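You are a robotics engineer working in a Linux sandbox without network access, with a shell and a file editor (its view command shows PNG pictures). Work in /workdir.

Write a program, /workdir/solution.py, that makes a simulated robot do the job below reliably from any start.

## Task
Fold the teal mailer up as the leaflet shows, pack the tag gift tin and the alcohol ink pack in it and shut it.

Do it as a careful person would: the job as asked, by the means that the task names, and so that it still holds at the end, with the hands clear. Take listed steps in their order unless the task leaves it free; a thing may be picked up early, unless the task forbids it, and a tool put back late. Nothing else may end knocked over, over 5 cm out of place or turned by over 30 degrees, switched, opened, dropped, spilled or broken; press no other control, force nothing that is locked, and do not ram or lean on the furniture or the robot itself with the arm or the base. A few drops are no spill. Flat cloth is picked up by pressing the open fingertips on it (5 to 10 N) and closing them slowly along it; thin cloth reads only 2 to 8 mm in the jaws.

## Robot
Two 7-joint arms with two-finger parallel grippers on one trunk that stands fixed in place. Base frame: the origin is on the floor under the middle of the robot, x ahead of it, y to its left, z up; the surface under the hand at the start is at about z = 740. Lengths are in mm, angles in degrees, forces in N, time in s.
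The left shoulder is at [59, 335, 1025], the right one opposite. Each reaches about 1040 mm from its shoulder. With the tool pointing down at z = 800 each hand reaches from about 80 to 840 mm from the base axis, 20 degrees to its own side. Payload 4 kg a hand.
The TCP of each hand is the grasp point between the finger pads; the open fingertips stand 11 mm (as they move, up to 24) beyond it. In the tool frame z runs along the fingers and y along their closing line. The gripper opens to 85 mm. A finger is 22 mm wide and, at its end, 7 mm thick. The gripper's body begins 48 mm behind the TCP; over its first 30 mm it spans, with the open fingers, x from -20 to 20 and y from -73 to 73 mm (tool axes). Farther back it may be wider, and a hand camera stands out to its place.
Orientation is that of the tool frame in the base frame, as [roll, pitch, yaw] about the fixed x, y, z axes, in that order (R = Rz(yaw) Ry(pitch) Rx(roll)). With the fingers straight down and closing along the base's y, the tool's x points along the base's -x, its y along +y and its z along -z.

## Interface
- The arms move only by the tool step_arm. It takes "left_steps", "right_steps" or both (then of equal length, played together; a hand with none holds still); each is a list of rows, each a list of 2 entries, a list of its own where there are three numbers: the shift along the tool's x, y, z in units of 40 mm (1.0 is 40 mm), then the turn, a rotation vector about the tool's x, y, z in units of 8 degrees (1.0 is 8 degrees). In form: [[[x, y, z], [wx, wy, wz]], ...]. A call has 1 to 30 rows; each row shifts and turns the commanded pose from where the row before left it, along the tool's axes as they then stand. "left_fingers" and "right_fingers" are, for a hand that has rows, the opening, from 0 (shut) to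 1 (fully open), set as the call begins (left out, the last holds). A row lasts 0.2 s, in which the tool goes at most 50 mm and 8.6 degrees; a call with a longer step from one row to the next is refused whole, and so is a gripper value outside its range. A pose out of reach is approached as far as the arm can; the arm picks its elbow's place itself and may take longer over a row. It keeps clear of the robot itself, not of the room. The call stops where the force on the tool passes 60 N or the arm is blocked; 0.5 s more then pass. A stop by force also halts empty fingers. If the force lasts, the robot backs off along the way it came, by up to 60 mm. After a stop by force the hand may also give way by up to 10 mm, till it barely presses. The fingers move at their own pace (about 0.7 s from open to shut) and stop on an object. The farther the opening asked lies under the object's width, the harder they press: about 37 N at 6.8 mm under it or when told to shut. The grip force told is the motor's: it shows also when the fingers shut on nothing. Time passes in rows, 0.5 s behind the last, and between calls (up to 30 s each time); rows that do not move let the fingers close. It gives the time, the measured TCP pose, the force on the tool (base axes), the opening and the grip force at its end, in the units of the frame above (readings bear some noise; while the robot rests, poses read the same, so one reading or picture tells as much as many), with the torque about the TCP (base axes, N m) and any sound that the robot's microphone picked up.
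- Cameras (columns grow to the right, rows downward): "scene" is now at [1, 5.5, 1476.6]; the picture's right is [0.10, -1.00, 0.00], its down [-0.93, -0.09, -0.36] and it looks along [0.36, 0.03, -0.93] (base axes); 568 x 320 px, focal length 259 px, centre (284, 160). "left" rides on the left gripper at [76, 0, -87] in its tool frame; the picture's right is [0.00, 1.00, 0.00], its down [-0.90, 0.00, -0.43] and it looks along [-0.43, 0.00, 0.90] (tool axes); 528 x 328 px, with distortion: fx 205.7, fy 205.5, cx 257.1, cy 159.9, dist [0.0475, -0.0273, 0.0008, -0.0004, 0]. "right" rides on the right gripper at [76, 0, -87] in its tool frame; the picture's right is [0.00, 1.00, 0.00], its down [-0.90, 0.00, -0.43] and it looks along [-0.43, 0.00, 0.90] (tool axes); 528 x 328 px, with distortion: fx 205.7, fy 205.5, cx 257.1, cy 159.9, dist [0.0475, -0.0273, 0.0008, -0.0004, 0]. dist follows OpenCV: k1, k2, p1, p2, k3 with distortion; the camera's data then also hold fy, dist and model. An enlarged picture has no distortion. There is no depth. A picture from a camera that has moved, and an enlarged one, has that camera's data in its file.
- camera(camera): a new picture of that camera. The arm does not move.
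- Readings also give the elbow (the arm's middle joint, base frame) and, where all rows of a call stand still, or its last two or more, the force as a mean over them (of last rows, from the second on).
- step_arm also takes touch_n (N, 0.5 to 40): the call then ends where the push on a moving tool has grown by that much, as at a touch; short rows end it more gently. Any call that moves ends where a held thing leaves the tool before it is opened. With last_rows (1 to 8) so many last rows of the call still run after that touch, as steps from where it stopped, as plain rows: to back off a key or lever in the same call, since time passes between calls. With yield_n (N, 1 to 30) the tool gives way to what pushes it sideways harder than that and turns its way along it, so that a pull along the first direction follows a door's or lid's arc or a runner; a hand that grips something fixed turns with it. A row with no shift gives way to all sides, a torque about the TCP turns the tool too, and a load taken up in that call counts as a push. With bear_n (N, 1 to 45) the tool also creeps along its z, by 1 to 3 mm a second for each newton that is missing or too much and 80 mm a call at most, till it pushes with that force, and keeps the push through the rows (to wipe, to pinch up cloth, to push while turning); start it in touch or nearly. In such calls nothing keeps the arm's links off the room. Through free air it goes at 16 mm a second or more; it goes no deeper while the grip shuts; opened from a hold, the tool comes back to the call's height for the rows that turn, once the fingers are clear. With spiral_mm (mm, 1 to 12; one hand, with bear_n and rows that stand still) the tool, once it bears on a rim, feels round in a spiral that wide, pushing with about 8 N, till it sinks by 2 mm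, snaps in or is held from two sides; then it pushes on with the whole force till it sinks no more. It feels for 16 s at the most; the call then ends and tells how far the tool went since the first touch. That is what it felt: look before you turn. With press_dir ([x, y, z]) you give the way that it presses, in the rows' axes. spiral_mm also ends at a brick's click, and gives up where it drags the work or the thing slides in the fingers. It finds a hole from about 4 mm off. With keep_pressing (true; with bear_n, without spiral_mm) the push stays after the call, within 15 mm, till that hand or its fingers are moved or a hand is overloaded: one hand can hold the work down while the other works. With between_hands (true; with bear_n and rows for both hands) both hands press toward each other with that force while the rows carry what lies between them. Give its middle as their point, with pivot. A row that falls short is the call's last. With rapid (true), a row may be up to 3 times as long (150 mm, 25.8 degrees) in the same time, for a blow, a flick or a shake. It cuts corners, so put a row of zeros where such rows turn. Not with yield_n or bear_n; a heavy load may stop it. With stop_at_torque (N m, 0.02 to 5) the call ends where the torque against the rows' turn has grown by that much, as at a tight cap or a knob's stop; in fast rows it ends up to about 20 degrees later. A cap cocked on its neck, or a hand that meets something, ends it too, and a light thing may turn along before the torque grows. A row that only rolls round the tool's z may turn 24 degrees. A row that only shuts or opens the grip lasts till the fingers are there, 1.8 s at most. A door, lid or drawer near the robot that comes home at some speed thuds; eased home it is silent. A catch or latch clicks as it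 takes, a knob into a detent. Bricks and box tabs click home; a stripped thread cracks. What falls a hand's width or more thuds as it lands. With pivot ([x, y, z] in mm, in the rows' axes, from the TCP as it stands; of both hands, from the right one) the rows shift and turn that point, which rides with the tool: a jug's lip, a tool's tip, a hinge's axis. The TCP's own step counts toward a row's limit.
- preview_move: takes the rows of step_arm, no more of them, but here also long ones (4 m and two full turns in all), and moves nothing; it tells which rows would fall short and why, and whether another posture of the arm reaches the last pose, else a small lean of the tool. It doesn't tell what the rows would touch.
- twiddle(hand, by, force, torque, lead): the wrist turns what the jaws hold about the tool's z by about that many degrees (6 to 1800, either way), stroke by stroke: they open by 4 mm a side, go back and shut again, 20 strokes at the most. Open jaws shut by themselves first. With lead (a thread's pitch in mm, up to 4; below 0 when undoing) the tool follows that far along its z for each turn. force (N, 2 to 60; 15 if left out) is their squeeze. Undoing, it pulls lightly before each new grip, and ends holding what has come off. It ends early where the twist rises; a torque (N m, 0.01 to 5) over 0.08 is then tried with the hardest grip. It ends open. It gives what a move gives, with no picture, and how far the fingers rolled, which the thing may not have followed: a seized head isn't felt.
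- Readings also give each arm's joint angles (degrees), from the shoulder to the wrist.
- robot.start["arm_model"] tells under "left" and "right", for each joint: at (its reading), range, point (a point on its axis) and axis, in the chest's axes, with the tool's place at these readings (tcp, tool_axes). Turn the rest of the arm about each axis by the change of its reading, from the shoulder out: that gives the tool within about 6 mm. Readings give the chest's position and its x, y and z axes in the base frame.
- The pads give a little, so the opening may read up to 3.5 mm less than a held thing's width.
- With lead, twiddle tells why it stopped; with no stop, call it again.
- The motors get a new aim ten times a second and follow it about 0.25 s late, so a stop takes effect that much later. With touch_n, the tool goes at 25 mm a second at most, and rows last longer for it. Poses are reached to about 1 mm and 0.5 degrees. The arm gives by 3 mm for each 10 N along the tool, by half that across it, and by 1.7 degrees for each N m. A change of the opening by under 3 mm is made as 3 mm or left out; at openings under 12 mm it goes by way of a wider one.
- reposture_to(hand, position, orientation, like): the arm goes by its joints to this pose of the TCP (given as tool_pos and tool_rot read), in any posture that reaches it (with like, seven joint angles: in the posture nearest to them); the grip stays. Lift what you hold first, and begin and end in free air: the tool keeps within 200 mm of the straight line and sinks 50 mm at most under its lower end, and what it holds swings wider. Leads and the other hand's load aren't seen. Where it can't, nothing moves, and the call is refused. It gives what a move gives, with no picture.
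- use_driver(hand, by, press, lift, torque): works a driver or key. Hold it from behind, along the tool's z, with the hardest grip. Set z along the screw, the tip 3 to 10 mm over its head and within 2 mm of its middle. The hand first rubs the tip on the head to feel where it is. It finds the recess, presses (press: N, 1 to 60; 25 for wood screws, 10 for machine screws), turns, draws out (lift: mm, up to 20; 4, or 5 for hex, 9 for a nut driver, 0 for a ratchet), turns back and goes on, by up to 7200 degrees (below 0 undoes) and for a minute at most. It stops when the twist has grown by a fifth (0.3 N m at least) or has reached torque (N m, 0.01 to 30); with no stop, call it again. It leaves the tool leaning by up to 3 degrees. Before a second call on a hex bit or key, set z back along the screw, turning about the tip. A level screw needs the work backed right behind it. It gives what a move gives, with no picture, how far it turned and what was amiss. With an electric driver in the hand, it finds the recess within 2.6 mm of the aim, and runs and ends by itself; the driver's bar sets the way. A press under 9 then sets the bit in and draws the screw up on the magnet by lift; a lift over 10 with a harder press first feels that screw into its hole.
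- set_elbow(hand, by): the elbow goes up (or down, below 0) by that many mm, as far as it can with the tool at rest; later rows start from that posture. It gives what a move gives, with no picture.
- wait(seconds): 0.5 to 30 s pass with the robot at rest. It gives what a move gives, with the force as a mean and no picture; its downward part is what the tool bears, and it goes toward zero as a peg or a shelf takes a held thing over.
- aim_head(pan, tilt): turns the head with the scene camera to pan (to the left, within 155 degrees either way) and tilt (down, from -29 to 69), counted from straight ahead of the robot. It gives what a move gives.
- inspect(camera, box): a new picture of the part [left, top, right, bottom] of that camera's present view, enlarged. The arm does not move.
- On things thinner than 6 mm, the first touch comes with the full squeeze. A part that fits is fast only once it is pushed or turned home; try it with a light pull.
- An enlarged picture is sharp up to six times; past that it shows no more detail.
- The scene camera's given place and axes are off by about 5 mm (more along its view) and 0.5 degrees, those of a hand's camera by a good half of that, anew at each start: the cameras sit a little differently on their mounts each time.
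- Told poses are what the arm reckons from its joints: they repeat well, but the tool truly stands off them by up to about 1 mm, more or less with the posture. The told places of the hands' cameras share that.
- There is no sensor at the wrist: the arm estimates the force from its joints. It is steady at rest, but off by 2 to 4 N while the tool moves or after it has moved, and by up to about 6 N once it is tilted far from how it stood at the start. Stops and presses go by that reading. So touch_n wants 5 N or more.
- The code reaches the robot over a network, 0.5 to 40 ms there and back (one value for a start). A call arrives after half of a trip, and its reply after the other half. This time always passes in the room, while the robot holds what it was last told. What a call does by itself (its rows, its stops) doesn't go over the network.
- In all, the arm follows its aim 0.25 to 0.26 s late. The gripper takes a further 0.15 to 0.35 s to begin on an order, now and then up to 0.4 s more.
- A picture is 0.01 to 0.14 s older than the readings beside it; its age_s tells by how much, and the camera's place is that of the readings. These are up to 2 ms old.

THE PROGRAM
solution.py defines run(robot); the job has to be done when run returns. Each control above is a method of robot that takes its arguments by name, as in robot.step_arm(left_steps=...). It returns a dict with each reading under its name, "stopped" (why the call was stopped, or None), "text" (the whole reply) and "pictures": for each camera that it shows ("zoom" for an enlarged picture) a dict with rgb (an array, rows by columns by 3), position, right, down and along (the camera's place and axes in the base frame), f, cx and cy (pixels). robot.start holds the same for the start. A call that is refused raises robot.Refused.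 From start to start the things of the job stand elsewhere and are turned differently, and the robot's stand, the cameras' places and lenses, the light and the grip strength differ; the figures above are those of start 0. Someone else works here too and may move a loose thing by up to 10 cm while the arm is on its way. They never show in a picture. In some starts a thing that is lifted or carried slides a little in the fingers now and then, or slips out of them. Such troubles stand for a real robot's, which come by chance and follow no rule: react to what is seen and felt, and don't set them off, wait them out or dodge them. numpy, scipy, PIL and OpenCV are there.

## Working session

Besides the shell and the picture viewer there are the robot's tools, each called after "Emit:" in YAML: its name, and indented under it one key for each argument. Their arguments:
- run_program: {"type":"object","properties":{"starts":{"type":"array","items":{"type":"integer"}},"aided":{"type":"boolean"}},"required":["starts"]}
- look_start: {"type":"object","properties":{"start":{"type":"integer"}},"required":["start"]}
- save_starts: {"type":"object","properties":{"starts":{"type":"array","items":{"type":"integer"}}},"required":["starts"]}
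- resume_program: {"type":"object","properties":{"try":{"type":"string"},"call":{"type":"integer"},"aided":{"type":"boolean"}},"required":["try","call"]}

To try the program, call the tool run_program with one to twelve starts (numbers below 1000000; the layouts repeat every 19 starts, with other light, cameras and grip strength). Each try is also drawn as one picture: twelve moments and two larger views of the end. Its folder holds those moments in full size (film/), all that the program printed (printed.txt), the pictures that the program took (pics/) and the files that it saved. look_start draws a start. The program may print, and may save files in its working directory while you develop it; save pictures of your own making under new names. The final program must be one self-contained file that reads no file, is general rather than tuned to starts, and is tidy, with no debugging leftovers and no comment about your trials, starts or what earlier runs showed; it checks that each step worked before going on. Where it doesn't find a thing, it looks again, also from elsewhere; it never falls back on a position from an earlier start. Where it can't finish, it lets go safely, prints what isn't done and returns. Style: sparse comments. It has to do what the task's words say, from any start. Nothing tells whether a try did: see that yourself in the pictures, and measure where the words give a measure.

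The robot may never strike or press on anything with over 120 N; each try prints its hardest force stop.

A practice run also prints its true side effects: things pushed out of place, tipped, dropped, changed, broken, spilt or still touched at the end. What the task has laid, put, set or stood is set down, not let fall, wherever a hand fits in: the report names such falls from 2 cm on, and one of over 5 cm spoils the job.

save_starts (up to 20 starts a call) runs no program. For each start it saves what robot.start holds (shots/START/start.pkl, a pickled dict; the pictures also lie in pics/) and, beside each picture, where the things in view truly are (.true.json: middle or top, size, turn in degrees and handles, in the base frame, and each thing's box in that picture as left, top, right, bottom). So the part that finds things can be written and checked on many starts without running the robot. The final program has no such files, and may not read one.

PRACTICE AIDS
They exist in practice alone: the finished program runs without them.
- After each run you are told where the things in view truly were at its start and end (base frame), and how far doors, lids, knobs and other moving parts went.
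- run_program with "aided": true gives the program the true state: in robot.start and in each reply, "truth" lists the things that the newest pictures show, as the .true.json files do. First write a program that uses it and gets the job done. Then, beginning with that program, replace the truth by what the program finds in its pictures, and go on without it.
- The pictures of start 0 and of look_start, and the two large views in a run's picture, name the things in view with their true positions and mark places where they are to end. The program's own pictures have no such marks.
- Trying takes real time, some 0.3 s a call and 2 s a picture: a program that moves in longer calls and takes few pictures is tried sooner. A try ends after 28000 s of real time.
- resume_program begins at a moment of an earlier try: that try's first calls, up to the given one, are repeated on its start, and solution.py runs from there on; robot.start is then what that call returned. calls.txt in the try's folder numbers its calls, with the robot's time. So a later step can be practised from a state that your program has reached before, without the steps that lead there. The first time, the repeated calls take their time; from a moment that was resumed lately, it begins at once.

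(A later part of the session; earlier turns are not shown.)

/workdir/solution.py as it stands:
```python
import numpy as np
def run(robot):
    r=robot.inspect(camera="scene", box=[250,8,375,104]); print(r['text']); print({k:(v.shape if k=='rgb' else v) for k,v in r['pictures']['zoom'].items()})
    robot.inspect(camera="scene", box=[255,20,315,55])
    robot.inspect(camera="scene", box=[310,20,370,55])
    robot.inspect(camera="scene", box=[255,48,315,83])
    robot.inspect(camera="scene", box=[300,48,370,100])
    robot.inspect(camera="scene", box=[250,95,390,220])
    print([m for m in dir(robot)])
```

View /workdir/view/a.png

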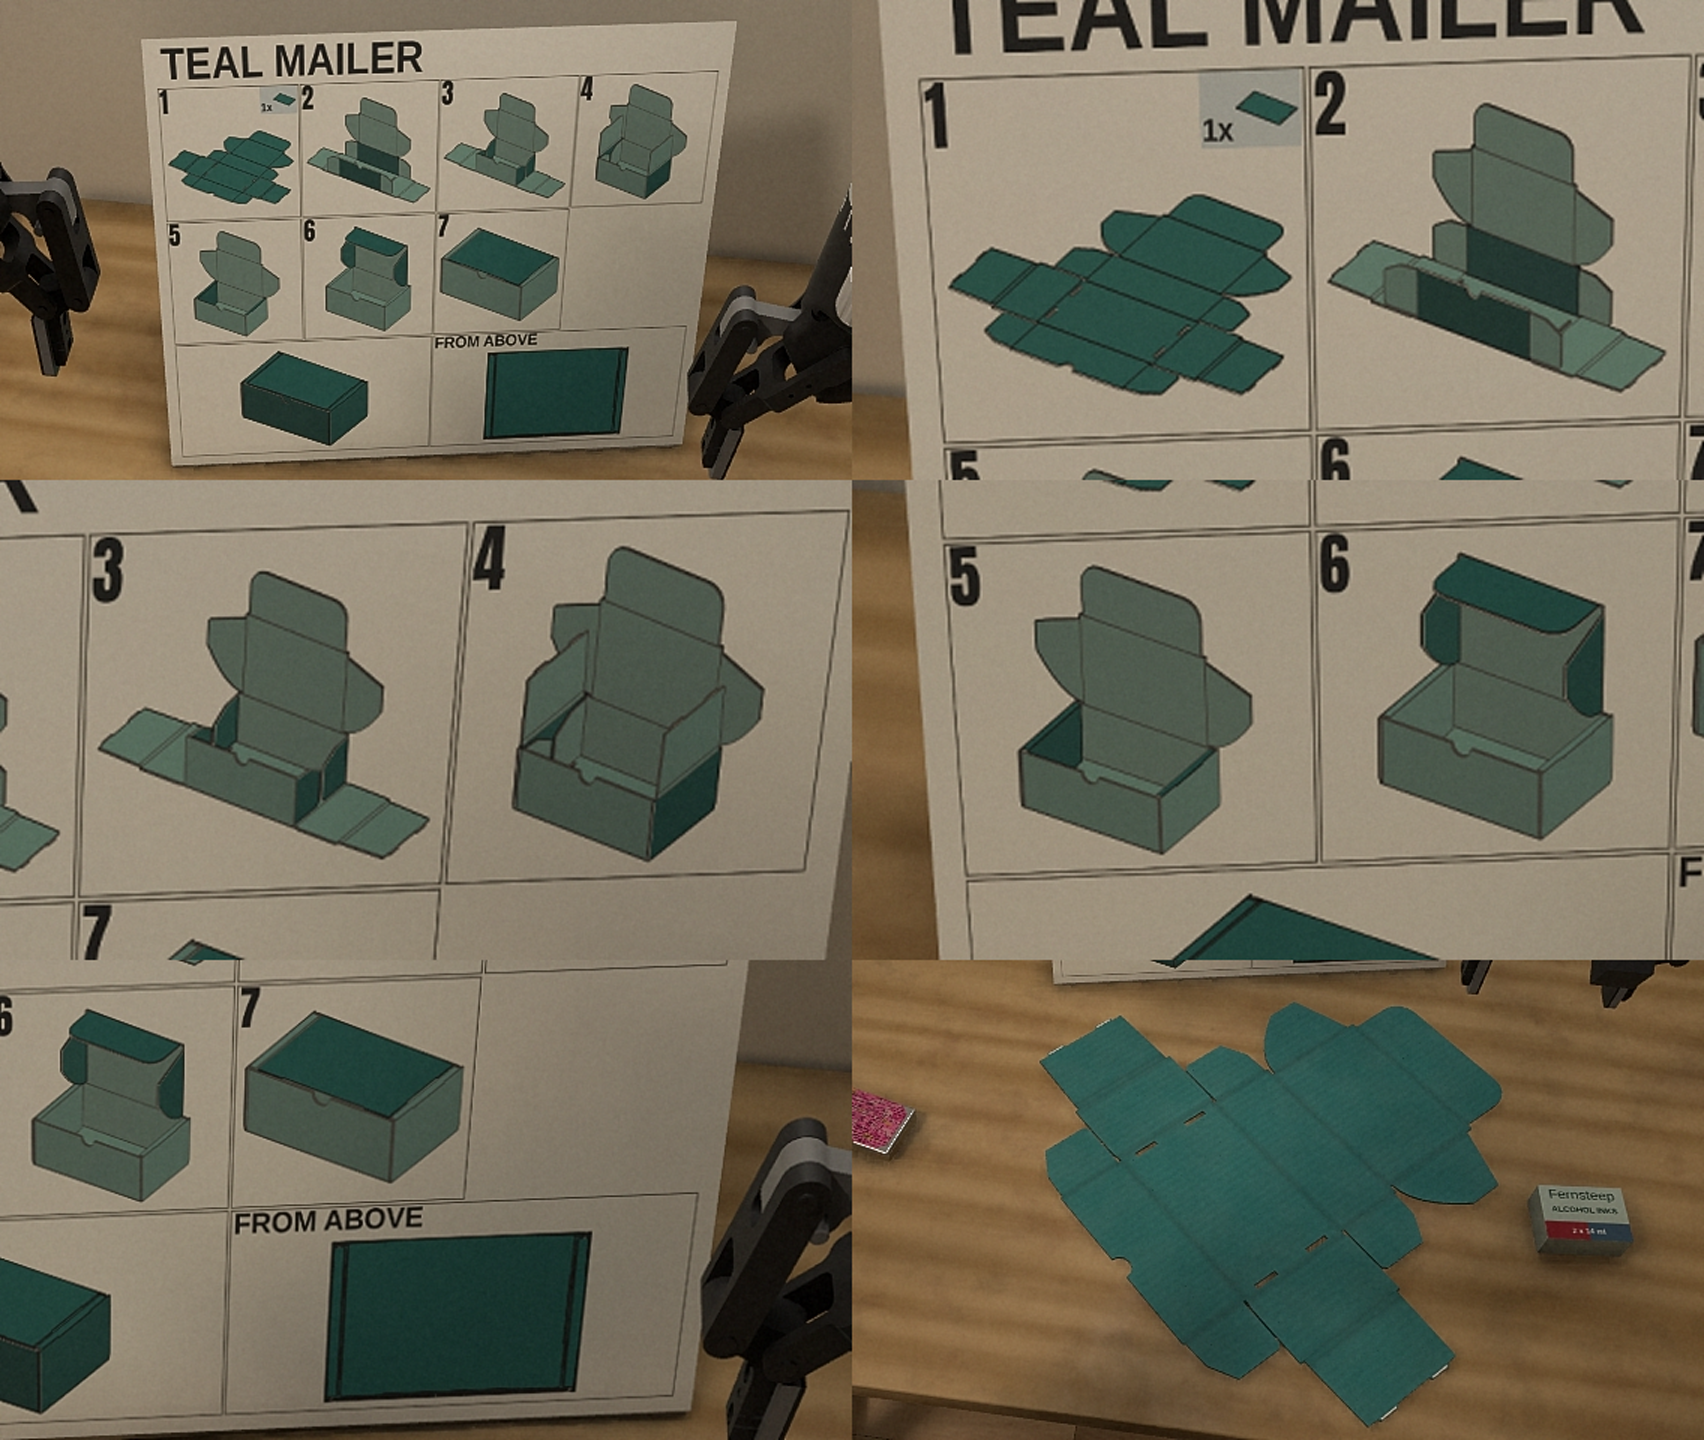

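```bash
cd /workdir; pip list 2>/dev/null | head -40; which gcc g++ cc; mkdir -p dev; cat > dev/lib.py <<'EOF'
import numpy as np, cv2, time, pickle
from scipy.spatial.transform import Rotation as Rot, Slerp
np.set_printoptions(precision=1, suppress=True, linewidth=200)
A=lambda *a: np.array(a,float)
def unit(v): v=np.asarray(v,float); return v/np.linalg.norm(v)
def rot(axis,deg): return Rot.from_rotvec(unit(axis)*np.radians(deg)).as_matrix()
X,Y,Z=np.eye(3)
def T(R=np.eye(3),p=(0,0,0)):
    M=np.eye(4); M[:3,:3]=R; M[:3,3]=p; return M
def frame(z,y):
    z=unit(z); y=unit(np.asarray(y,float)-z*np.dot(y,z)); return np.column_stack([np.cross(y,z),y,z])
def between(a,b,s):
    w=Rot.from_matrix(a[:3,:3].T@b[:3,:3]).as_rotvec()
    return T(a[:3,:3]@Rot.from_rotvec(w*s).as_matrix(),a[:3,3]+(b[:3,3]-a[:3,3])*s)
def gap(a,b):
    return np.linalg.norm(a[:3,3]-b[:3,3]),np.degrees(Rot.from_matrix(a[:3,:3].T@b[:3,:3]).magnitude())
H=('left','right')
class Bot:
    def __init__(s,robot):
        s.r=robot; s.last=robot.start; s.cmd={h:s.pose(h) for h in H}; s.n=0
    def pose(s,h): return T(Rot.from_euler('xyz',s.last[h+'_tool_rot'],degrees=True).as_matrix(),s.last[h+'_tool_pos'])
    def force(s,h): return np.array(s.last[h+'_ft_force'])
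    def rows(s,h,path):
        out=[]; c=s.cmd[h]
        for q in path:
            d=np.linalg.inv(c)@q
            out.append([(d[:3,3]/40).tolist(),(np.degrees(Rot.from_matrix(d[:3,:3]).as_rotvec())/8).tolist()]); c=q
        return out
    def go(s,left=None,right=None,v=35,w=7,lf=None,rf=None,hold=0,**kw):
        ways={h:([p] if isinstance(p,np.ndarray) else list(p)) for h,p in zip(H,(left,right)) if p is not None}
        for h,f in zip(H,(lf,rf)):
            if f is not None and h not in ways: ways[h]=[s.cmd[h]]
        n=max(map(len,ways.values()))
        for h in ways: ways[h]=[s.cmd[h]]+ways[h]+[ways[h][-1]]*(n-len(ways[h]))
        paths={h:[] for h in ways}
        for i in range(n):
            k=max(1,*[int(np.ceil(max(g[0]/v,g[1]/w)-1e-6)) for g in (gap(x[i],x[i+1]) for x in ways.values())])
            for h,x in ways.items(): paths[h]+=[between(x[i],x[i+1],j/k) for j in range(1,k+1)]
        for h in paths: paths[h]+=[paths[h][-1]]*hold
        N=len(next(iter(paths.values())))
        for i in range(0,N,30):
            a={h+'_steps':s.rows(h,p[i:i+30]) for h,p in paths.items()}
            for h,f in zip(H,(lf,rf)):
                if f is not None: a[h+'_fingers']=float(np.clip(f/85,0,1))
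            s.last=s.r.step_arm(**a,**kw); s.n+=1
            for h,p in paths.items(): s.cmd[h]=p[i:i+30][-1]
            if s.last['stopped']:
                print('  STOP',s.last['stopped'])
                for h in paths: s.cmd[h]=s.pose(h)
                return False
        return True
    def show(s,tag,M=np.eye(4)):
        Mi=np.linalg.inv(M)
        print(tag,'t=%.1f'%s.last['clock'],*['| %s p%s e%s F%s w%.1f'%(h[0],(Mi@s.pose(h))[:3,3],Mi[:3,:3]@(s.pose(h)-s.cmd[h])[:3,3],Mi[:3,:3]@s.force(h),s.last[h+'_gripper_width']) for h in H])
def truth(r): return {t['name']:t for t in r.get('truth',[])} if not isinstance(r.get('truth'),dict) else {t['name']:t for t in r['truth']['things']}
def mframe(t):
    m=t['teal mailer']; return T(rot(Z,m['yaw']),[m['centre'][0],m['centre'][1],740])
DOWN=frame(-Z,Y)
EOF
cat > dev/e1.py <<'EOF'
def run(robot):
    b=Bot(robot); t=truth(robot.start); M=mframe(t); print(M)
    t0=time.time()
    b.go(left=T(DOWN,[500,330,1000]),right=T(rot(Y,25)@DOWN,[520,30,1000]))
    print(b.last['text']); print(b.last.keys(), b.last['pictures'].keys() if 'pictures' in b.last else None, time.time()-t0)
    b.show('a')
    robot.camera(camera='right')
    for bx in ([120,40,260,130],[254,40,394,130],[120,120,260,210],[254,120,394,210],[180,190,340,290]):
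        robot.inspect(camera='right',box=bx)
    print(time.time()-t0)
    b.go(right=T(DOWN,[400,-300,900]),rf=0)
    b.go(right=T(DOWN,[380,-280,780]))
    b.show('b')
    b.go(right=T(DOWN,[380,-280,740]),v=3,touch_n=5); print(b.last['text'])
    b.show('touch')
    for i in range(3):
        b.go(right=b.cmd['right'],hold=2); b.show('hold')
    for i in range(4):
        b.go(right=T(p=[0,0,-1.5])@b.cmd['right'],hold=2); b.show('down')
    for i in range(3):
        b.go(right=b.cmd['right'],hold=2); b.show('hold')
    b.go(left=T(DOWN,[500,330,950])); b.show('other')
    for i in range(7):
        b.go(right=T(p=[0,0,1.5])@b.cmd['right'],hold=2); b.show('up')
    b.go(right=T(p=[0,0,30])@b.cmd['right'],hold=2); b.show('up')
    print(time.time()-t0)
EOF
cat dev/lib.py dev/e1.py > solution.py
```

```text
which: no gcc in (/usr/local/sbin:/usr/local/bin:/usr/sbin:/usr/bin:/sbin:/bin)
which: no g++ in (/usr/local/sbin:/usr/local/bin:/usr/sbin:/usr/bin:/sbin:/bin)
which: no cc in (/usr/local/sbin:/usr/local/bin:/usr/sbin:/usr/bin:/sbin:/bin)
```

Emit:
run_program:
  starts: [5]
  aided: true

```text
start 5: the program ran to its end; ended at 29 s after 29 calls; force stops 0; side effects: none; picture: runs/003_start5/film.png
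truly, at the start (base frame, mm): teal mailer middle [501.0, 32.0, 741.0], turned -93.0 degrees; tag gift tin middle [541.0, 350.0, 748.0], turned -101.0 degrees; teal mailer inside top [505.0, 32.0, 743.0], turned -93.0 degrees; alcohol ink pack middle [487.0, -311.0, 754.0], turned -136.0 degrees; teal mailer right inner wall middle [490.0, -171.0, 741.0], turned to 0.0 degrees (shut 90.0, open 0.0); teal mailer right wall top middle [492.0, -133.0, 741.0], turned to 0.0 degrees (shut 90.0, open 0.0); teal mailer right outer wall middle [494.0, -96.0, 741.0], turned to -0.0 degrees (shut 90.0, open 0.0); teal mailer right back ear middle [584.0, -87.0, 741.0], turned to 0.0 degrees (shut 90.0, open 0.0); teal mailer left wall top middle [510.0, 198.0, 741.0], turned to 0.0 degrees (shut 90.0, open 0.0); teal mailer left outer wall middle [508.0, 160.0, 741.0], turned to -0.0 degrees (shut 90.0, open 0.0); teal mailer left inner wall middle [512.0, 235.0, 741.0], turned to 0.0 degrees (shut 90.0, open 0.0); teal mailer right front ear middle [405.0, -78.0, 741.0], turned to -0.0 degrees (shut 90.0, open 0.0); teal mailer left front ear middle [418.0, 152.0, 741.0], turned to -0.0 degrees (shut 90.0, open 0.0); teal mailer left back ear middle [597.0, 142.0, 741.0], turned to 0.0 degrees (shut 90.0, open 0.0); teal mailer right lid wing middle [675.0, -85.0, 741.0], turned to 0.0 degrees (shut 90.0, open 0.0); teal mailer back wall middle [592.0, 27.0, 741.0], turned to -0.0 degrees (shut 90.0, open 0.0)
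truly, at the end (base frame, mm): teal mailer middle [501.0, 32.0, 741.0], turned -93.0 degrees; tag gift tin middle [541.0, 350.0, 748.0], turned -101.0 degrees; teal mailer inside top [505.0, 32.0, 743.0], turned -93.0 degrees; alcohol ink pack middle [487.0, -311.0, 754.0], turned -136.0 degrees; teal mailer right inner wall middle [490.0, -171.0, 741.0], turned to 0.0 degrees (shut 90.0, open 0.0); teal mailer right wall top middle [492.0, -133.0, 741.0], turned to 0.0 degrees (shut 90.0, open 0.0); teal mailer right front ear middle [405.0, -78.0, 741.0], turned to -0.0 degrees (shut 90.0, open 0.0); teal mailer left inner wall middle [512.0, 235.0, 741.0], turned to 0.0 degrees (shut 90.0, open 0.0); teal mailer right outer wall middle [494.0, -96.0, 741.0], turned to -0.0 degrees (shut 90.0, open 0.0); teal mailer left wall top middle [510.0, 198.0, 741.0], turned to 0.0 degrees (shut 90.0, open 0.0); teal mailer left outer wall middle [508.0, 160.0, 741.0], turned to -0.0 degrees (shut 90.0, open 0.0); teal mailer left front ear middle [418.0, 152.0, 741.0], turned to -0.0 degrees (shut 90.0, open 0.0); teal mailer right back ear middle [584.0, -87.0, 741.0], turned to 0.0 degrees (shut 90.0, open 0.0); teal mailer left back ear middle [597.0, 142.0, 741.0], turned to 0.0 degrees (shut 90.0, open 0.0); teal mailer front wall middle [410.0, 37.0, 741.0], turned to 0.0 degrees (shut 90.0, open 0.0); teal mailer left lid wing middle [687.0, 130.0, 741.0], turned to 0.0 degrees (shut 90.0, open 0.0)
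truly, parts that move: teal mailer right inner wall turns from 90 (shut) to 0 (open) degrees: 0 at the start, 0 to 0 on the way, 0 at the end; teal mailer right wall top turns from 90 (shut) to 0 (open) degrees: 0 at the start, 0 to 0 on the way, 0 at the end; teal mailer right outer wall turns from 90 (shut) to 0 (open) degrees: -0 at the start, -0 to -0 on the way, -0 at the end; teal mailer right back ear turns from 90 (shut) to 0 (open) degrees: 0 at the start, 0 to 0 on the way, 0 at the end; teal mailer left wall top turns from 90 (shut) to 0 (open) degrees: 0 at the start, 0 to 0 on the way, 0 at the end; teal mailer left outer wall turns from 90 (shut) to 0 (open) degrees: -0 at the start, -0 to -0 on the way, -0 at the end; teal mailer left inner wall turns from 90 (shut) to 0 (open) degrees: 0 at the start, 0 to 0 on the way, 0 at the end; teal mailer right front ear turns from 90 (shut) to 0 (open) degrees: -0 at the start, -0 to -0 on the way, -0 at the end
[ 0.1 -0.5  0.1] F[-0.2 -0.9  0.8] w85.3 | r p[ 388.6 -295.   764.6] e[-0.1 -0.1  0. ] F[ 0.2  1.6 -1. ] w0.0
down t=12.6 | l p[ 500.   329.5 1000.2] e[ 0.  -0.5  0.2] F[ 0.  -0.7  0.6] w85.3 | r p[ 388.6 -295.   764.5] e[-0.1 -0.1  1.4] F[0.  1.5 1.7] w0.0
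down t=13.7 | l p[ 499.9  329.5 1000.2] e[-0.1 -0.5  0.2] F[-0.1 -0.8  0.6] w85.3 | r p[ 388.6 -295.   764.5] e[-0.1 -0.1  2.9] F[-0.9  1.3  7. ] w0.0
down t=14.8 | l p[ 499.9  329.6 1000.2] e[-0.1 -0.4  0.2] F[-0.1 -0.9  0.8] w85.3 | r p[ 388.7 -295.   764.5] e[ 0.  -0.1  4.4] F[-1.4  1.1  9.6] w0.0
down t=15.9 | l p[ 499.8  329.6 1000.2] e[-0.2 -0.4  0.2] F[-0.3 -0.9  0.8] w85.3 | r p[ 388.7 -295.   764.5] e[ 0.  -0.1  5.9] F[-2.1  0.9 14.9] w0.0
hold t=17.0 | l p[ 499.8  329.6 1000.2] e[-0.2 -0.4  0.2] F[-0.2 -0.7  0.7] w85.3 | r p[ 388.7 -295.   764.5] e[ 0.  -0.1  5.9] F[-2.2  0.9 14.9] w0.0
hold t=18.1 | l p[ 499.8  329.6 1000.2] e[-0.2 -0.4  0.2] F[-0.1 -0.8  0.8] w85.3 | r p[ 388.7 -295.   764.5] e[ 0.  -0.1  5.9] F[-2.1  0.9 14.8] w0.0
hold t=19.2 | l p[ 499.8  329.6 1000.2] e[-0.2 -0.4  0.2] F[-0.1 -0.9  0.6] w85.3 | r p[ 388.7 -295.   764.5] e[ 0.  -0.1  5.9] F[-2.1  0.8 14.9] w0.0
other t=20.1 | l p[499.4 328.9 949.7] e[-0.6 -1.1 -0.3] F[-0.6 -0.6  1.2] w85.3 | r p[ 388.7 -295.   764.5] e[ 0.  -0.1  5.9] F[-2.3  0.9 15.2] w0.0
up t=21.3 | l p[499.6 329.2 950.2] e[-0.4 -0.8  0.2] F[-0.3 -0.4  1.1] w85.3 | r p[ 388.7 -295.   764.5] e[ 0.  -0.1  4.4] F[-1.8  1.  12.4] w0.0
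up t=22.4 | l p[499.6 329.2 950. ] e[-0.4 -0.8  0. ] F[-0.2 -0.5  1.1] w85.3 | r p[ 388.7 -295.   764.5] e[ 0.  -0.1  2.9] F[-1.   1.3  7.2] w0.0
up t=23.5 | l p[499.7 329.2 950.1] e[-0.3 -0.8  0.1] F[-0.3 -0.3  1.2] w85.3 | r p[ 388.7 -295.   764.5] e[ 0.  -0.1  1.4] F[-0.6  1.4  4.5] w0.0
up t=24.6 | l p[499.7 329.1 950. ] e[-0.3 -0.9  0. ] F[-0.3 -0.3  1.1] w85.3 | r p[ 388.6 -295.   764.6] e[-0.1 -0.1  0. ] F[ 0.4  1.6 -1. ] w0.0
up t=25.7 | l p[499.7 329.1 950. ] e[-0.3 -0.9  0. ] F[-0.4 -0.4  1.1] w85.3 | r p[ 388.8 -295.   765.7] e[ 0.1 -0.1 -0.4] F[-0.2  1.7 -1.8] w0.0
up t=26.8 | l p[499.7 329.1 950. ] e[-0.3 -0.9  0. ] F[-0.2 -0.5  1.2] w85.3 | r p[ 388.3 -295.7  767.4] e[-0.4 -0.8 -0.2] F[ 0.8  1.4 -1. ] w0.0
up t=27.9 | l p[499.7 329.1 950. ] e[-0.3 -0.9  0. ] F[-0.3 -0.4  1.2] w85.3 | r p[ 389.  -295.6  768.8] e[ 0.3 -0.7 -0.3] F[ 0.3  1.3 -0.8] w0.0
up t=29.0 | l p[499.7 329.1 950. ] e[-0.3 -0.9  0. ] F[-0.5 -0.1  0.9] w85.3 | r p[ 389.  -295.1  798.7] e[ 0.3 -0.2 -0.4] F[ 0.2  1.7 -1.3] w0.0
15.156105518341064
```

```bash
cd /workdir; ls runs/003*/pics
```

```text
000_left.json
000_left.png
000_right.json
000_right.png
000_scene.json
000_scene.png
002_right.json
002_right.png
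003_zoom.json
003_zoom.png
004_zoom.json
004_zoom.png
005_zoom.json
005_zoom.png
006_zoom.json
006_zoom.png
007_zoom.json
007_zoom.png
```

```bash
cd /workdir; head -60 runs/003*/printed.txt | cut -c1-260; python3 -c "
import cv2,glob,numpy as np
f=sorted(glob.glob('runs/003_start5/pics/00[2-7]*.png'))
ims=[cv2.imread(x) for x in f]; print([i.shape for i in ims])
cv2.imwrite('view/a.png',np.vstack([np.hstack(ims[i*3:i*3+3]) for i in range(2)]))
"; cat runs/003*/pics/003_zoom.json
```

```text
[[ -0.1   1.    0.  501. ]
 [ -1.   -0.1   0.   32. ]
 [  0.    0.    1.  740. ]
 [  0.    0.    0.    1. ]]
clock: 2.2
left_tool_pos: [500.0, 329.5, 1000.1]
left_tool_rot: [-179.9, 0.1, -180.0]
left_ft_force: [-0.2, -0.3, 0.0]
left_torque: [0.05, -0.13, -0.11]
left_gripper_width: 85.3
left_grip_force: 0.1
left_joint angles: [-34.4, 29.4, -53.5, 89.0, 24.1, 73.8, 157.7]
left_elbow: [222.1, 451.0, 1393.9]
right_tool_pos: [519.5, 14.0, 998.1]
right_tool_rot: [180.0, -22.8, 179.9]
right_ft_force: [-1.7, 0.5, 0.2]
right_torque: [-0.16, -0.38, 0.01]
right_gripper_width: 85.3
right_grip_force: 0.1
right_joint angles: [26.2, 61.3, -27.2, 21.3, 9.1, 117.4, 139.2]
right_elbow: [393.1, -173.0, 1228.9]
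right hand out of reach, approached as far as the arm can: row 6 (row 6: joint 6 at its end (1 is at the shoulder); short by 16.0 mm and 2.0 degrees)
left joints allow a turn about the tool's z of: [50.0, -360.0]
right joints allow a turn about the tool's z of: [320.0, -40.0]
chest position: [-0.2, -0.0, 1024.9]
chest axes: [[1.0, 0.0001, 0.0], [-0.0001, 1.0, 0.0], [0.0, 0.0, 1.0]]
head pan, tilt: [2.2, 57.0]
dict_keys(['stopped', 'text', 'clock', 'left_tool_pos', 'left_tool_rot', 'left_ft_force', 'left_torque', 'left_gripper_width', 'left_grip_force', 'left_joint angles', 'left_elbow', 'right_tool_pos', 'right_tool_rot', 'right_ft_force', 'right_torque', 'right_gr
a t=2.2 | l p[ 500.   329.5 1000.1] e[ 0.  -0.5  0.1] F[-0.2 -0.3  0. ] w85.3 | r p[519.5  14.  998.1] e[ -0.5 -16.   -1.9] F[-1.7  0.5  0.2] w85.3
2.8745391368865967
b t=6.7 | l p[ 500.1  329.5 1000.2] e[ 0.1 -0.5  0.2] F[-0.2 -0.8  0.7] w85.3 | r p[ 387.4 -295.7  772.5] e[  7.4 -15.7  -7.5] F[-1.7  0.9 -0.3] w0.0
  STOP stopped in row 5 (right hand): the force on the tool changed by as much as was asked; the commanded pose now lies on the row's line, as far along as the tool got
clock: 8.2
left_tool_pos: [500.1, 329.5, 1000.1]
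left_tool_rot: [-180.0, 0.1, -180.0]
left_ft_force: [-0.2, -0.9, 0.7]
left_torque: [0.22, -0.03, -0.06]
left_gripper_width: 85.3
left_grip_force: 0.1
left_joint angles: [-34.4, 29.4, -53.4, 89.0, 24.2, 73.9, 157.7]
left_elbow: [221.9, 450.9, 1394.0]
right_tool_pos: [388.7, -294.9, 764.6]
right_tool_rot: [-180.0, 2.2, 179.8]
right_ft_force: [0.6, 1.8, -0.5]
right_torque: [-0.31, -0.09, 0.38]
right_gripper_width: 0.0
right_grip_force: 32.4
right_joint angles: [-3.0, 34.3, -12.1, 130.2, 27.4, 15.6, 146.4]
right_elbow: [295.8, -347.9, 1373.1]
right joints allow a turn about the tool's z of: [360.0, -70.0]
chest position: [-0.2, -0.0, 1024.9]
chest axes: [[1.0, 0.0, 0.0], [0.0, 1.0, 0.0], [0.0, 0.0, 1.0]]
head pan, tilt: [2.2, 57.0]
stopped in row 5 (right hand): the force on the tool changed by as much as was asked; the commanded pose now lies on the row's line, as far along as the tool got
touch t=8.2 | l p[ 500.1  329.5 1000.1] e[ 0.1 -0.5  0.1] F[-0.2 -0.9  0.7] w85.3 | r p[ 388.7 -294.9  764.6] e[0. 0. 0.] F[ 0.6  1.8 -0.5] w0.0
hold t=9.3 | l p[ 500.1  329.5 1000.1] e[ 0.1 -0.5  0.1] F[-0.2 -0.9  0.7] w85.3 | r p[ 388.5 -295.   764.6] e[-0.2 -0.1  0. ] F[ 0.3  1.8 -0.9] w0.0
hold t=10.4 | l p[ 500.1  329.5 1000.1] e[ 0.1 -0.5  0.1] F[-0.1 -0.9  0.8] w85.3 | r p[ 388.6 -295.   764.6] e[-0.1 -0.1  0. ] F[ 0.2  1.7 -1. ] w0.0
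hold t=11.5 | l p[ 500.1  329.5 1000.1] e[ 0.1 -0.5  0.1] F[-0.2 -0.9  0.8] w85.3 | r p[ 388.6 -295.   764.6] e[-0.1 -0.1  0. ] F[ 0.2  1.6 -1. ] w0.0
down t=12.6 | l p[ 500.   329.5 1000.2] e[ 0.  -0.5  0.2] F[ 0.  -0.7  0.6] w85.3 | r p[ 388.6 -295.   764.5] e[-0.1 -0.1  1.4] F[0.  1.5 1.7] w0.0
down t=13.7 | l p[ 499.9  329.5 1000.2] e[-0.1 -0.5  0.2] F[-0.1 -0.8  0.6] w85.3 | r p[ 388.6 -295.   764.5] e[-0.1 -0.1  2.9] F[-0.9  1.3  7. ] w0.0
[(328, 528, 3), (328, 528, 3), (328, 528, 3), (328, 528, 3), (328, 528, 3), (328, 528, 3)]
{"position": [484.0, 14.9, 1106.2], "right": [0.0019, 1.0, -0.0004], "down": [0.9989, -0.0018, 0.0456], "along": [0.0456, -0.0005, -0.9989], "f": 757.4, "cx": 506.9, "cy": 436.9, "age_s": 0.02}
```

View /workdir/view/a.png

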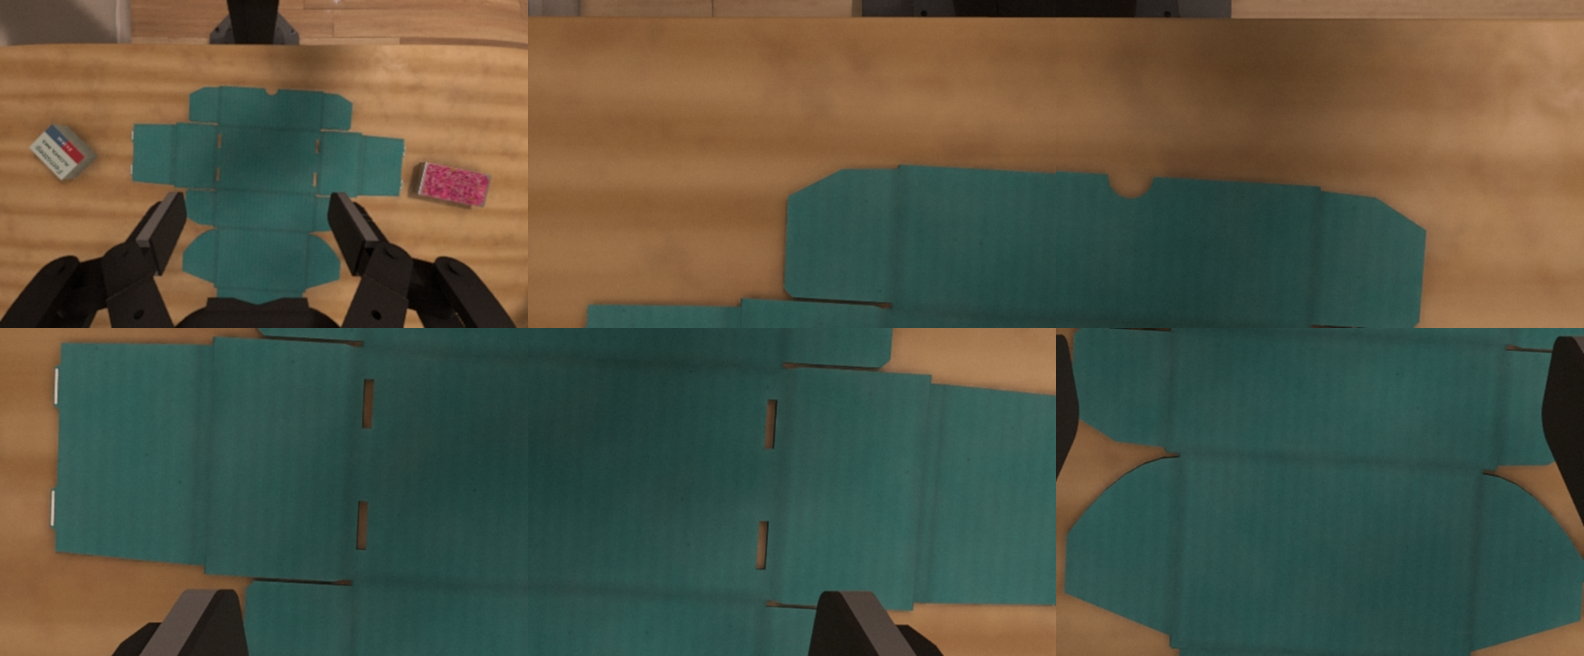

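View /workdir/runs/003_start5/film.png

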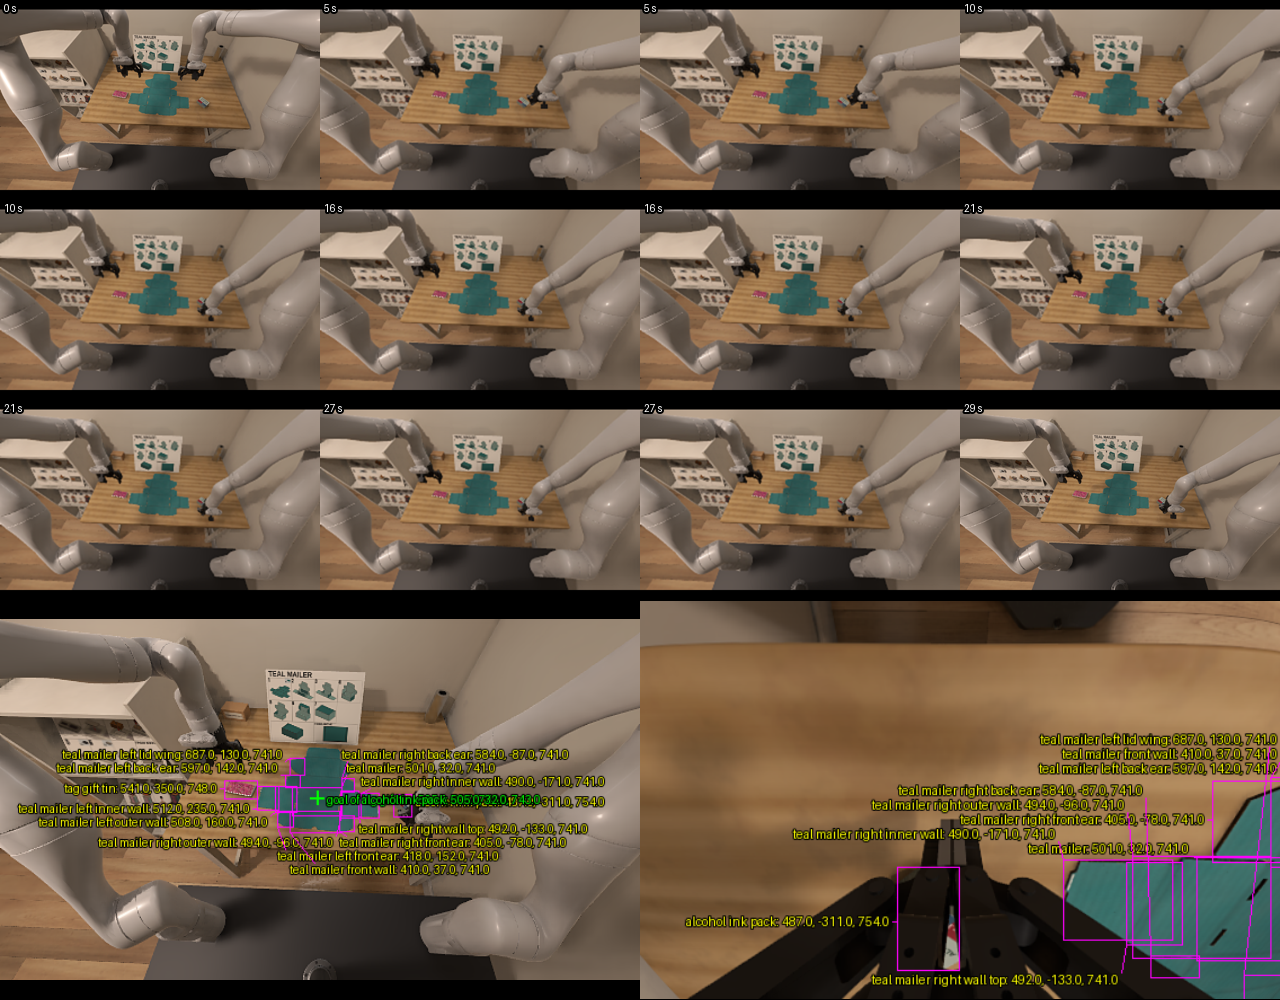

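```bash
cd /workdir; cat > dev/vis.py <<'EOF'
import json,glob,cv2,numpy as np
def load(p):
    d=json.load(open(p[:-4]+'.json')); d={k:(np.array(v) if isinstance(v,list) else v) for k,v in d.items()}
    d['rgb']=cv2.imread(p)[:,:,::-1].copy(); return d
def project(pic,P):
    d=np.asarray(P,float)-pic['position']; z=d@pic['along']; x=d@pic['right']/z; y=d@pic['down']/z
    if 'dist' in pic:
        k1,k2,p1,p2,k3=pic['dist']; r=x*x+y*y; g=1+r*(k1+r*(k2+r*k3))
        x,y=x*g+2*p1*x*y+p2*(r+2*x*x),y*g+p1*(r+2*y*y)+2*p2*x*y
    return np.stack([pic['cx']+pic['f']*x,pic['cy']+pic.get('fy',pic['f'])*y],-1)
def ortho(pic,M,u0,u1,v0,v1,s,h=2.5):
    u,v=np.meshgrid(np.arange(u0,u1,1/s),np.arange(v1,v0,-1/s))
    P=np.stack([u,v,0*u+h],-1)@M[:3,:3].T+M[:3,3]
    q=(project(pic,P)-0.5).astype('f4')
    return cv2.remap(pic['rgb'],q[...,0],q[...,1],cv2.INTER_CUBIC)
def sheet(files,out,cols=3,scale=1):
    ims=[cv2.imread(f) for f in files]
    h=max(i.shape[0] for i in ims); w=max(i.shape[1] for i in ims)
    o=[]
    for f,i in zip(files,ims):
        c=np.zeros((h,w,3),'u1'); c[:i.shape[0],:i.shape[1]]=i
        cv2.putText(c,f.split('/')[-1][:-4],(4,14),0,0.5,(0,255,255),1); o.append(c)
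    while len(o)%cols: o.append(o[0]*0)
    im=np.vstack([np.hstack(o[i:i+cols]) for i in range(0,len(o),cols)])
    cv2.imwrite(out,cv2.resize(im,None,fx=scale,fy=scale,interpolation=cv2.INTER_AREA if scale<1 else cv2.INTER_CUBIC))
EOF
cat > dev/sh.py <<'EOF'
import sys,glob
sys.path.insert(0,'/workdir/dev')
from vis import sheet
run=sys.argv[1]; pat=sys.argv[2] if len(sys.argv)>2 else '*'
d=sorted(glob.glob('/workdir/runs/%s*'%('' if run=='-' else run)),key=lambda x:int(x.split('/')[-1].split('_')[0]))[-1]
f=sorted(sum([glob.glob(d+'/pics/'+p+'.png') for p in pat.split(',')],[]))
f=[x for x in f if not x.split('/')[-1].startswith('000_')]
if len(sys.argv)>5: f=eval('f[%s]'%sys.argv[5])
print(d,len(f))
sheet(f,'/workdir/view/a.png',int(sys.argv[3]) if len(sys.argv)>3 else 3,float(sys.argv[4]) if len(sys.argv)>4 else 1)
EOF
cat > /tmp/o.py <<'EOF'
import sys; sys.path.insert(0,'dev')
from vis import *; from lib import *
M=T(rot(Z,-93),[501,32,740])
out=None
for n in (7,6,5,3,4):
    p=load(f'runs/003_start5/pics/00{n}_zoom.png'); o=ortho(p,M,-10,250,-135,250,4)
    out=o if out is None else np.where((o.min(2)>0)[...,None]&(o[...,1:2]>45),o,out)
out=out[:,:,::-1].copy(); out=cv2.convertScaleAbs(out,alpha=1.5)
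for u in range(0,250,20):
    cv2.line(out,((u+10)*4,0),((u+10)*4,1540),(255,255,255),1); cv2.putText(out,str(u),((u+10)*4+2,12),0,.45,(0,0,0))
for v in range(-120,250,20):
    cv2.line(out,(0,(250-v)*4),(1040,(250-v)*4),(255,255,255),1); cv2.putText(out,str(v),(0,(250-v)*4-2),0,.45,(0,0,0))
cv2.imwrite('view/a.png',out)
EOF
python3 /tmp/o.py
```

```text
(no output)
```

View /workdir/view/a.png

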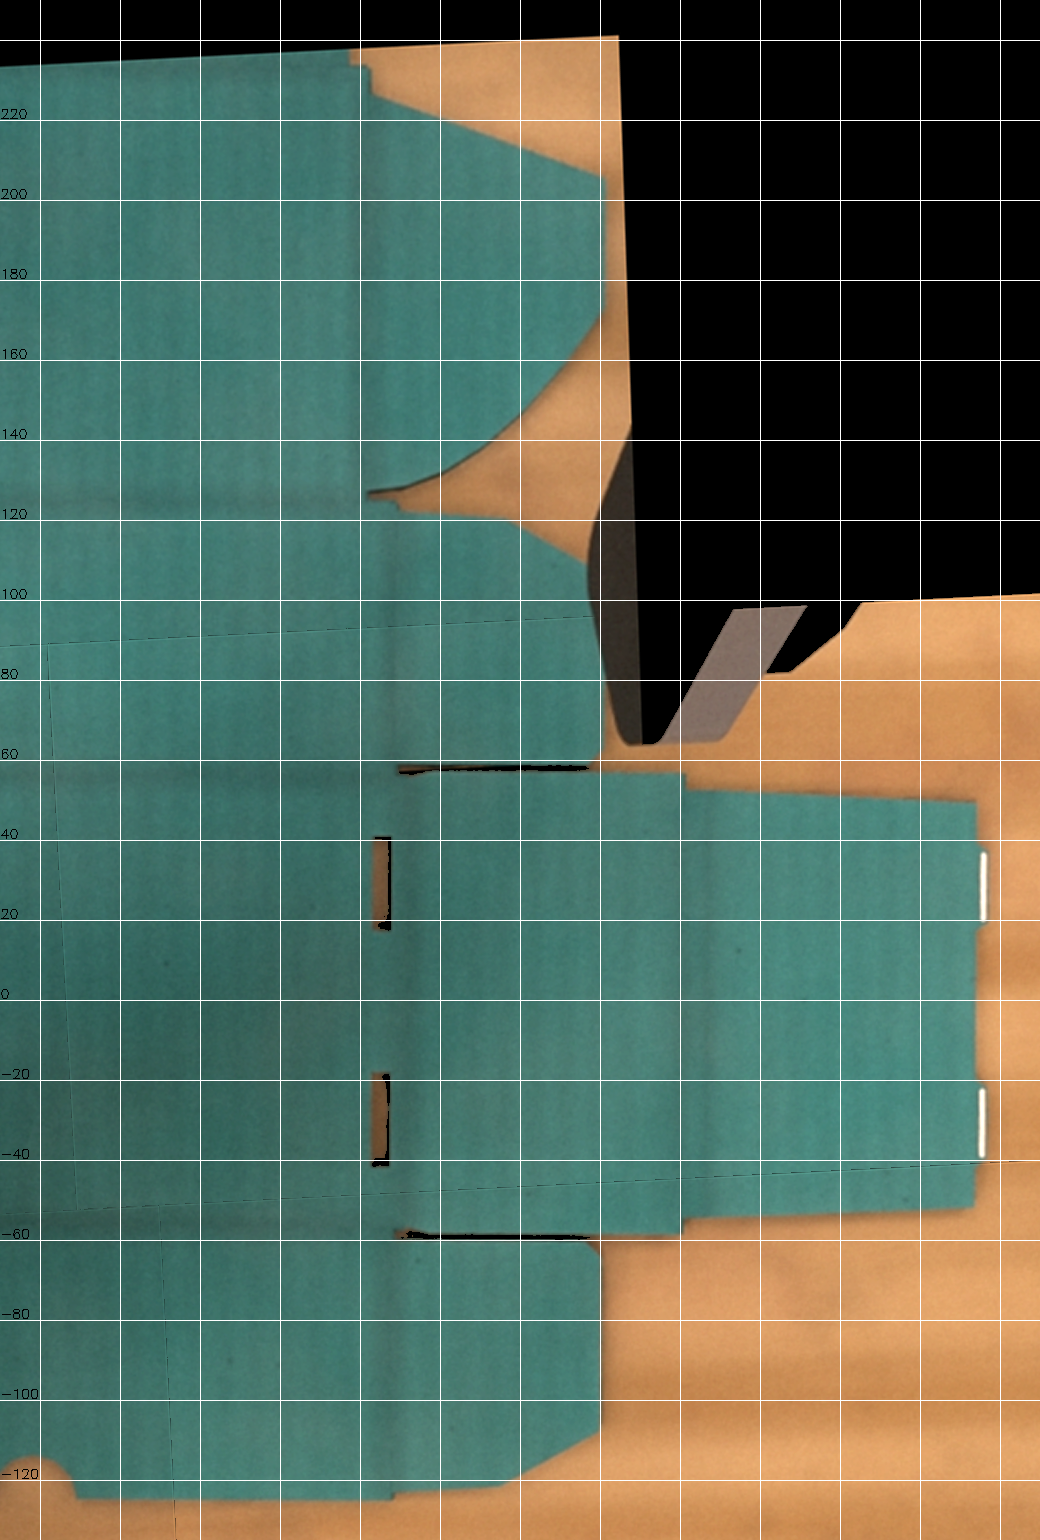

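```bash
cd /workdir; python3 - <<'EOF'
import json,numpy as np,collections
np.set_printoptions(precision=2,suppress=True)
acc=collections.defaultdict(list)
for s in range(19):
    T={}
    for c in ['scene','left','right']:
        for t in json.load(open(f'shots/{s}/pics/000_{c}.true.json'))['things']: T[t['name']]=t
    m=T['teal mailer']; c=np.array(m['centre'][:2]); a=np.radians(m['yaw']); u=np.array([np.cos(a),np.sin(a)]); v=np.array([-u[1],u[0]])
    L=lambda p:[abs((np.array(p[:2])-c)@u),abs((np.array(p[:2])-c)@v),p[2]]
    for n,t in T.items():
        if 'pivot' in t: acc[n[12:].replace('left ','').replace('right ','')].append(L(t['pivot'])+L(t['centre']))
for n,v in acc.items(): print(n,len(v),np.mean(v,0))
EOF
cat >> dev/lib.py <<'EOF'
TIP=24.2
def project(pic,P):
    d=np.asarray(P,float)-pic['position']; z=d@pic['along']; x=d@pic['right']/z; y=d@pic['down']/z
    if 'dist' in pic:
        k1,k2,p1,p2,k3=pic['dist']; r=x*x+y*y; g=1+r*(k1+r*(k2+r*k3))
        x,y=x*g+2*p1*x*y+p2*(r+2*x*x),y*g+p1*(r+2*y*y)+2*p2*x*y
    return np.stack([pic['cx']+pic['f']*x,pic['cy']+pic.get('fy',pic['f'])*y],-1)
def at(M,R,p,off=(0,0,TIP)): return M@T(R,np.asarray(p,float)-R@np.asarray(off,float))
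def short(n): return ''.join(w[0] for w in n.split()[2:]).upper() if n not in('teal mailer lid',) else 'LID'
def peek(b,tag,M,r=200,c=(0,20,40)):
    if not hasattr(b,'sc'): b.sc=b.r.camera(camera='scene')['pictures']['scene']
    q=project(b.sc,(M@[*c,1])[:3]); k=r*b.sc['f']/np.linalg.norm(M[:3,3]-b.sc['position'])
    box=[int(max(0,q[0]-k)),int(max(0,q[1]-k*.563)),int(min(568,q[0]+k)),int(min(320,q[1]+k*.563))]
    r=b.r.inspect(camera='scene',box=box); t=truth(r)
    if getattr(b,'full',True): t.update(truth(b.r.camera(camera='scene'))) if False else None
    s=' '.join('%s=%d'%(short(n),x['now']) for n,x in sorted(t.items()) if 'now' in x)
    if 'teal mailer' in t:
        m=t['teal mailer']; s+=' M%s yaw%d tilt%d'%((np.linalg.inv(M)@[*m['centre'],1])[:3],m['yaw'],m['tilt'])
    print('   >>',tag,s); return t
EOF
cat > dev/e2.py <<'EOF'
def run(robot):
    b=Bot(robot); t=truth(robot.start); M=mframe(t)
    # mailer frame: u=X (right), v=Y (back)
    D=frame(-Z,-X)   # camera toward front (-v)
    RL=rot(Y,-25)@D
    RR=rot(Y,15)@D
    b.go(left=at(M,RL,[-50,10,120]),right=at(M,RR,[45,-140,120]),lf=0,rf=0)
    b.go(left=at(M,RL,[-50,10,12]),right=at(M,D,[45,-145,10]))
    print(b.last['text'][-400:])
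    b.go(left=at(M,RL,[-50,10,0.5]),v=4,hold=1); b.show('press',M)
    b.go(right=at(M,D,[45,-145,-2]),v=3,hold=1); b.show('table',M)
    h=(np.linalg.inv(M)@b.pose('right'))[2,3]-TIP
    print(h)
    b.go(right=at(M,D,[45,-140,h+0.4]),v=3,hold=1); b.show('near',M)
    for v in (-137,-136,-135):
        b.go(right=at(M,D,[45,v,h+0.4]),v=3,hold=1); b.show('push',M)
    peek(b,'pushed',M)
    r=67.5
    for a in (5,10,20,30,45):
        c,s=np.cos(np.radians(a)),np.sin(np.radians(a))
        b.go(right=at(M,D,[45,-56.5-11-r*c,h+0.4+r*s]),v=3,hold=1); b.show('lift%d'%a,M); peek(b,'lift%d'%a,M)
    b.go(right=at(M,D,[45,-56.5-11-38,45]),v=4); peek(b,'under',M)
    for a in (60,90,105,120,135,150):
        c,s=np.cos(np.radians(a)),np.sin(np.radians(a))
        p=A(45,-56.5-11-55*c-1.4*s,55*s+1.4)
        b.go(right=at(M,D,p),v=6,hold=1); b.show('push%d'%a,M); peek(b,'push%d'%a,M)
        b.go(right=at(M,D,[45,-56.5-11-60,50]) if a<100 else [at(M,D,[45,-56.5-11-5,62]),at(M,D,[45,-56.5-11-45,50])],v=10,hold=1); peek(b,'free%d'%a,M)
    robot.wait(seconds=10); peek(b,'10s',M)
    robot.wait(seconds=30); peek(b,'40s',M)
EOF
cat dev/lib.py dev/e2.py > solution.py
```

```text
lid wing 29 [ 82.   178.89 741.   107.53 180.34 741.03]
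back ear 29 [ 89.85  91.76 741.07 115.06  89.77 741.07]
inner wall 30 [169.1    0.75 741.03 203.11   0.83 741.03]
wall top 31 [162.39   0.7  741.03 165.97   0.66 741.03]
outer wall 32 [ 93.33   0.46 741.03 128.01   0.57 741.03]
lid 16 [  0.5  125.43 741.     0.79 180.51 741.  ]
back wall 18 [  0.29  56.46 741.06   0.54  91.23 741.06]
tuck flap 13 [  0.89 235.18 741.     1.15 266.35 741.08]
front ear 19 [ 89.75  91.73 741.05 115.02  89.68 741.05]
front wall 9 [  0.36  56.62 741.11   0.33  90.49 741.11]
```

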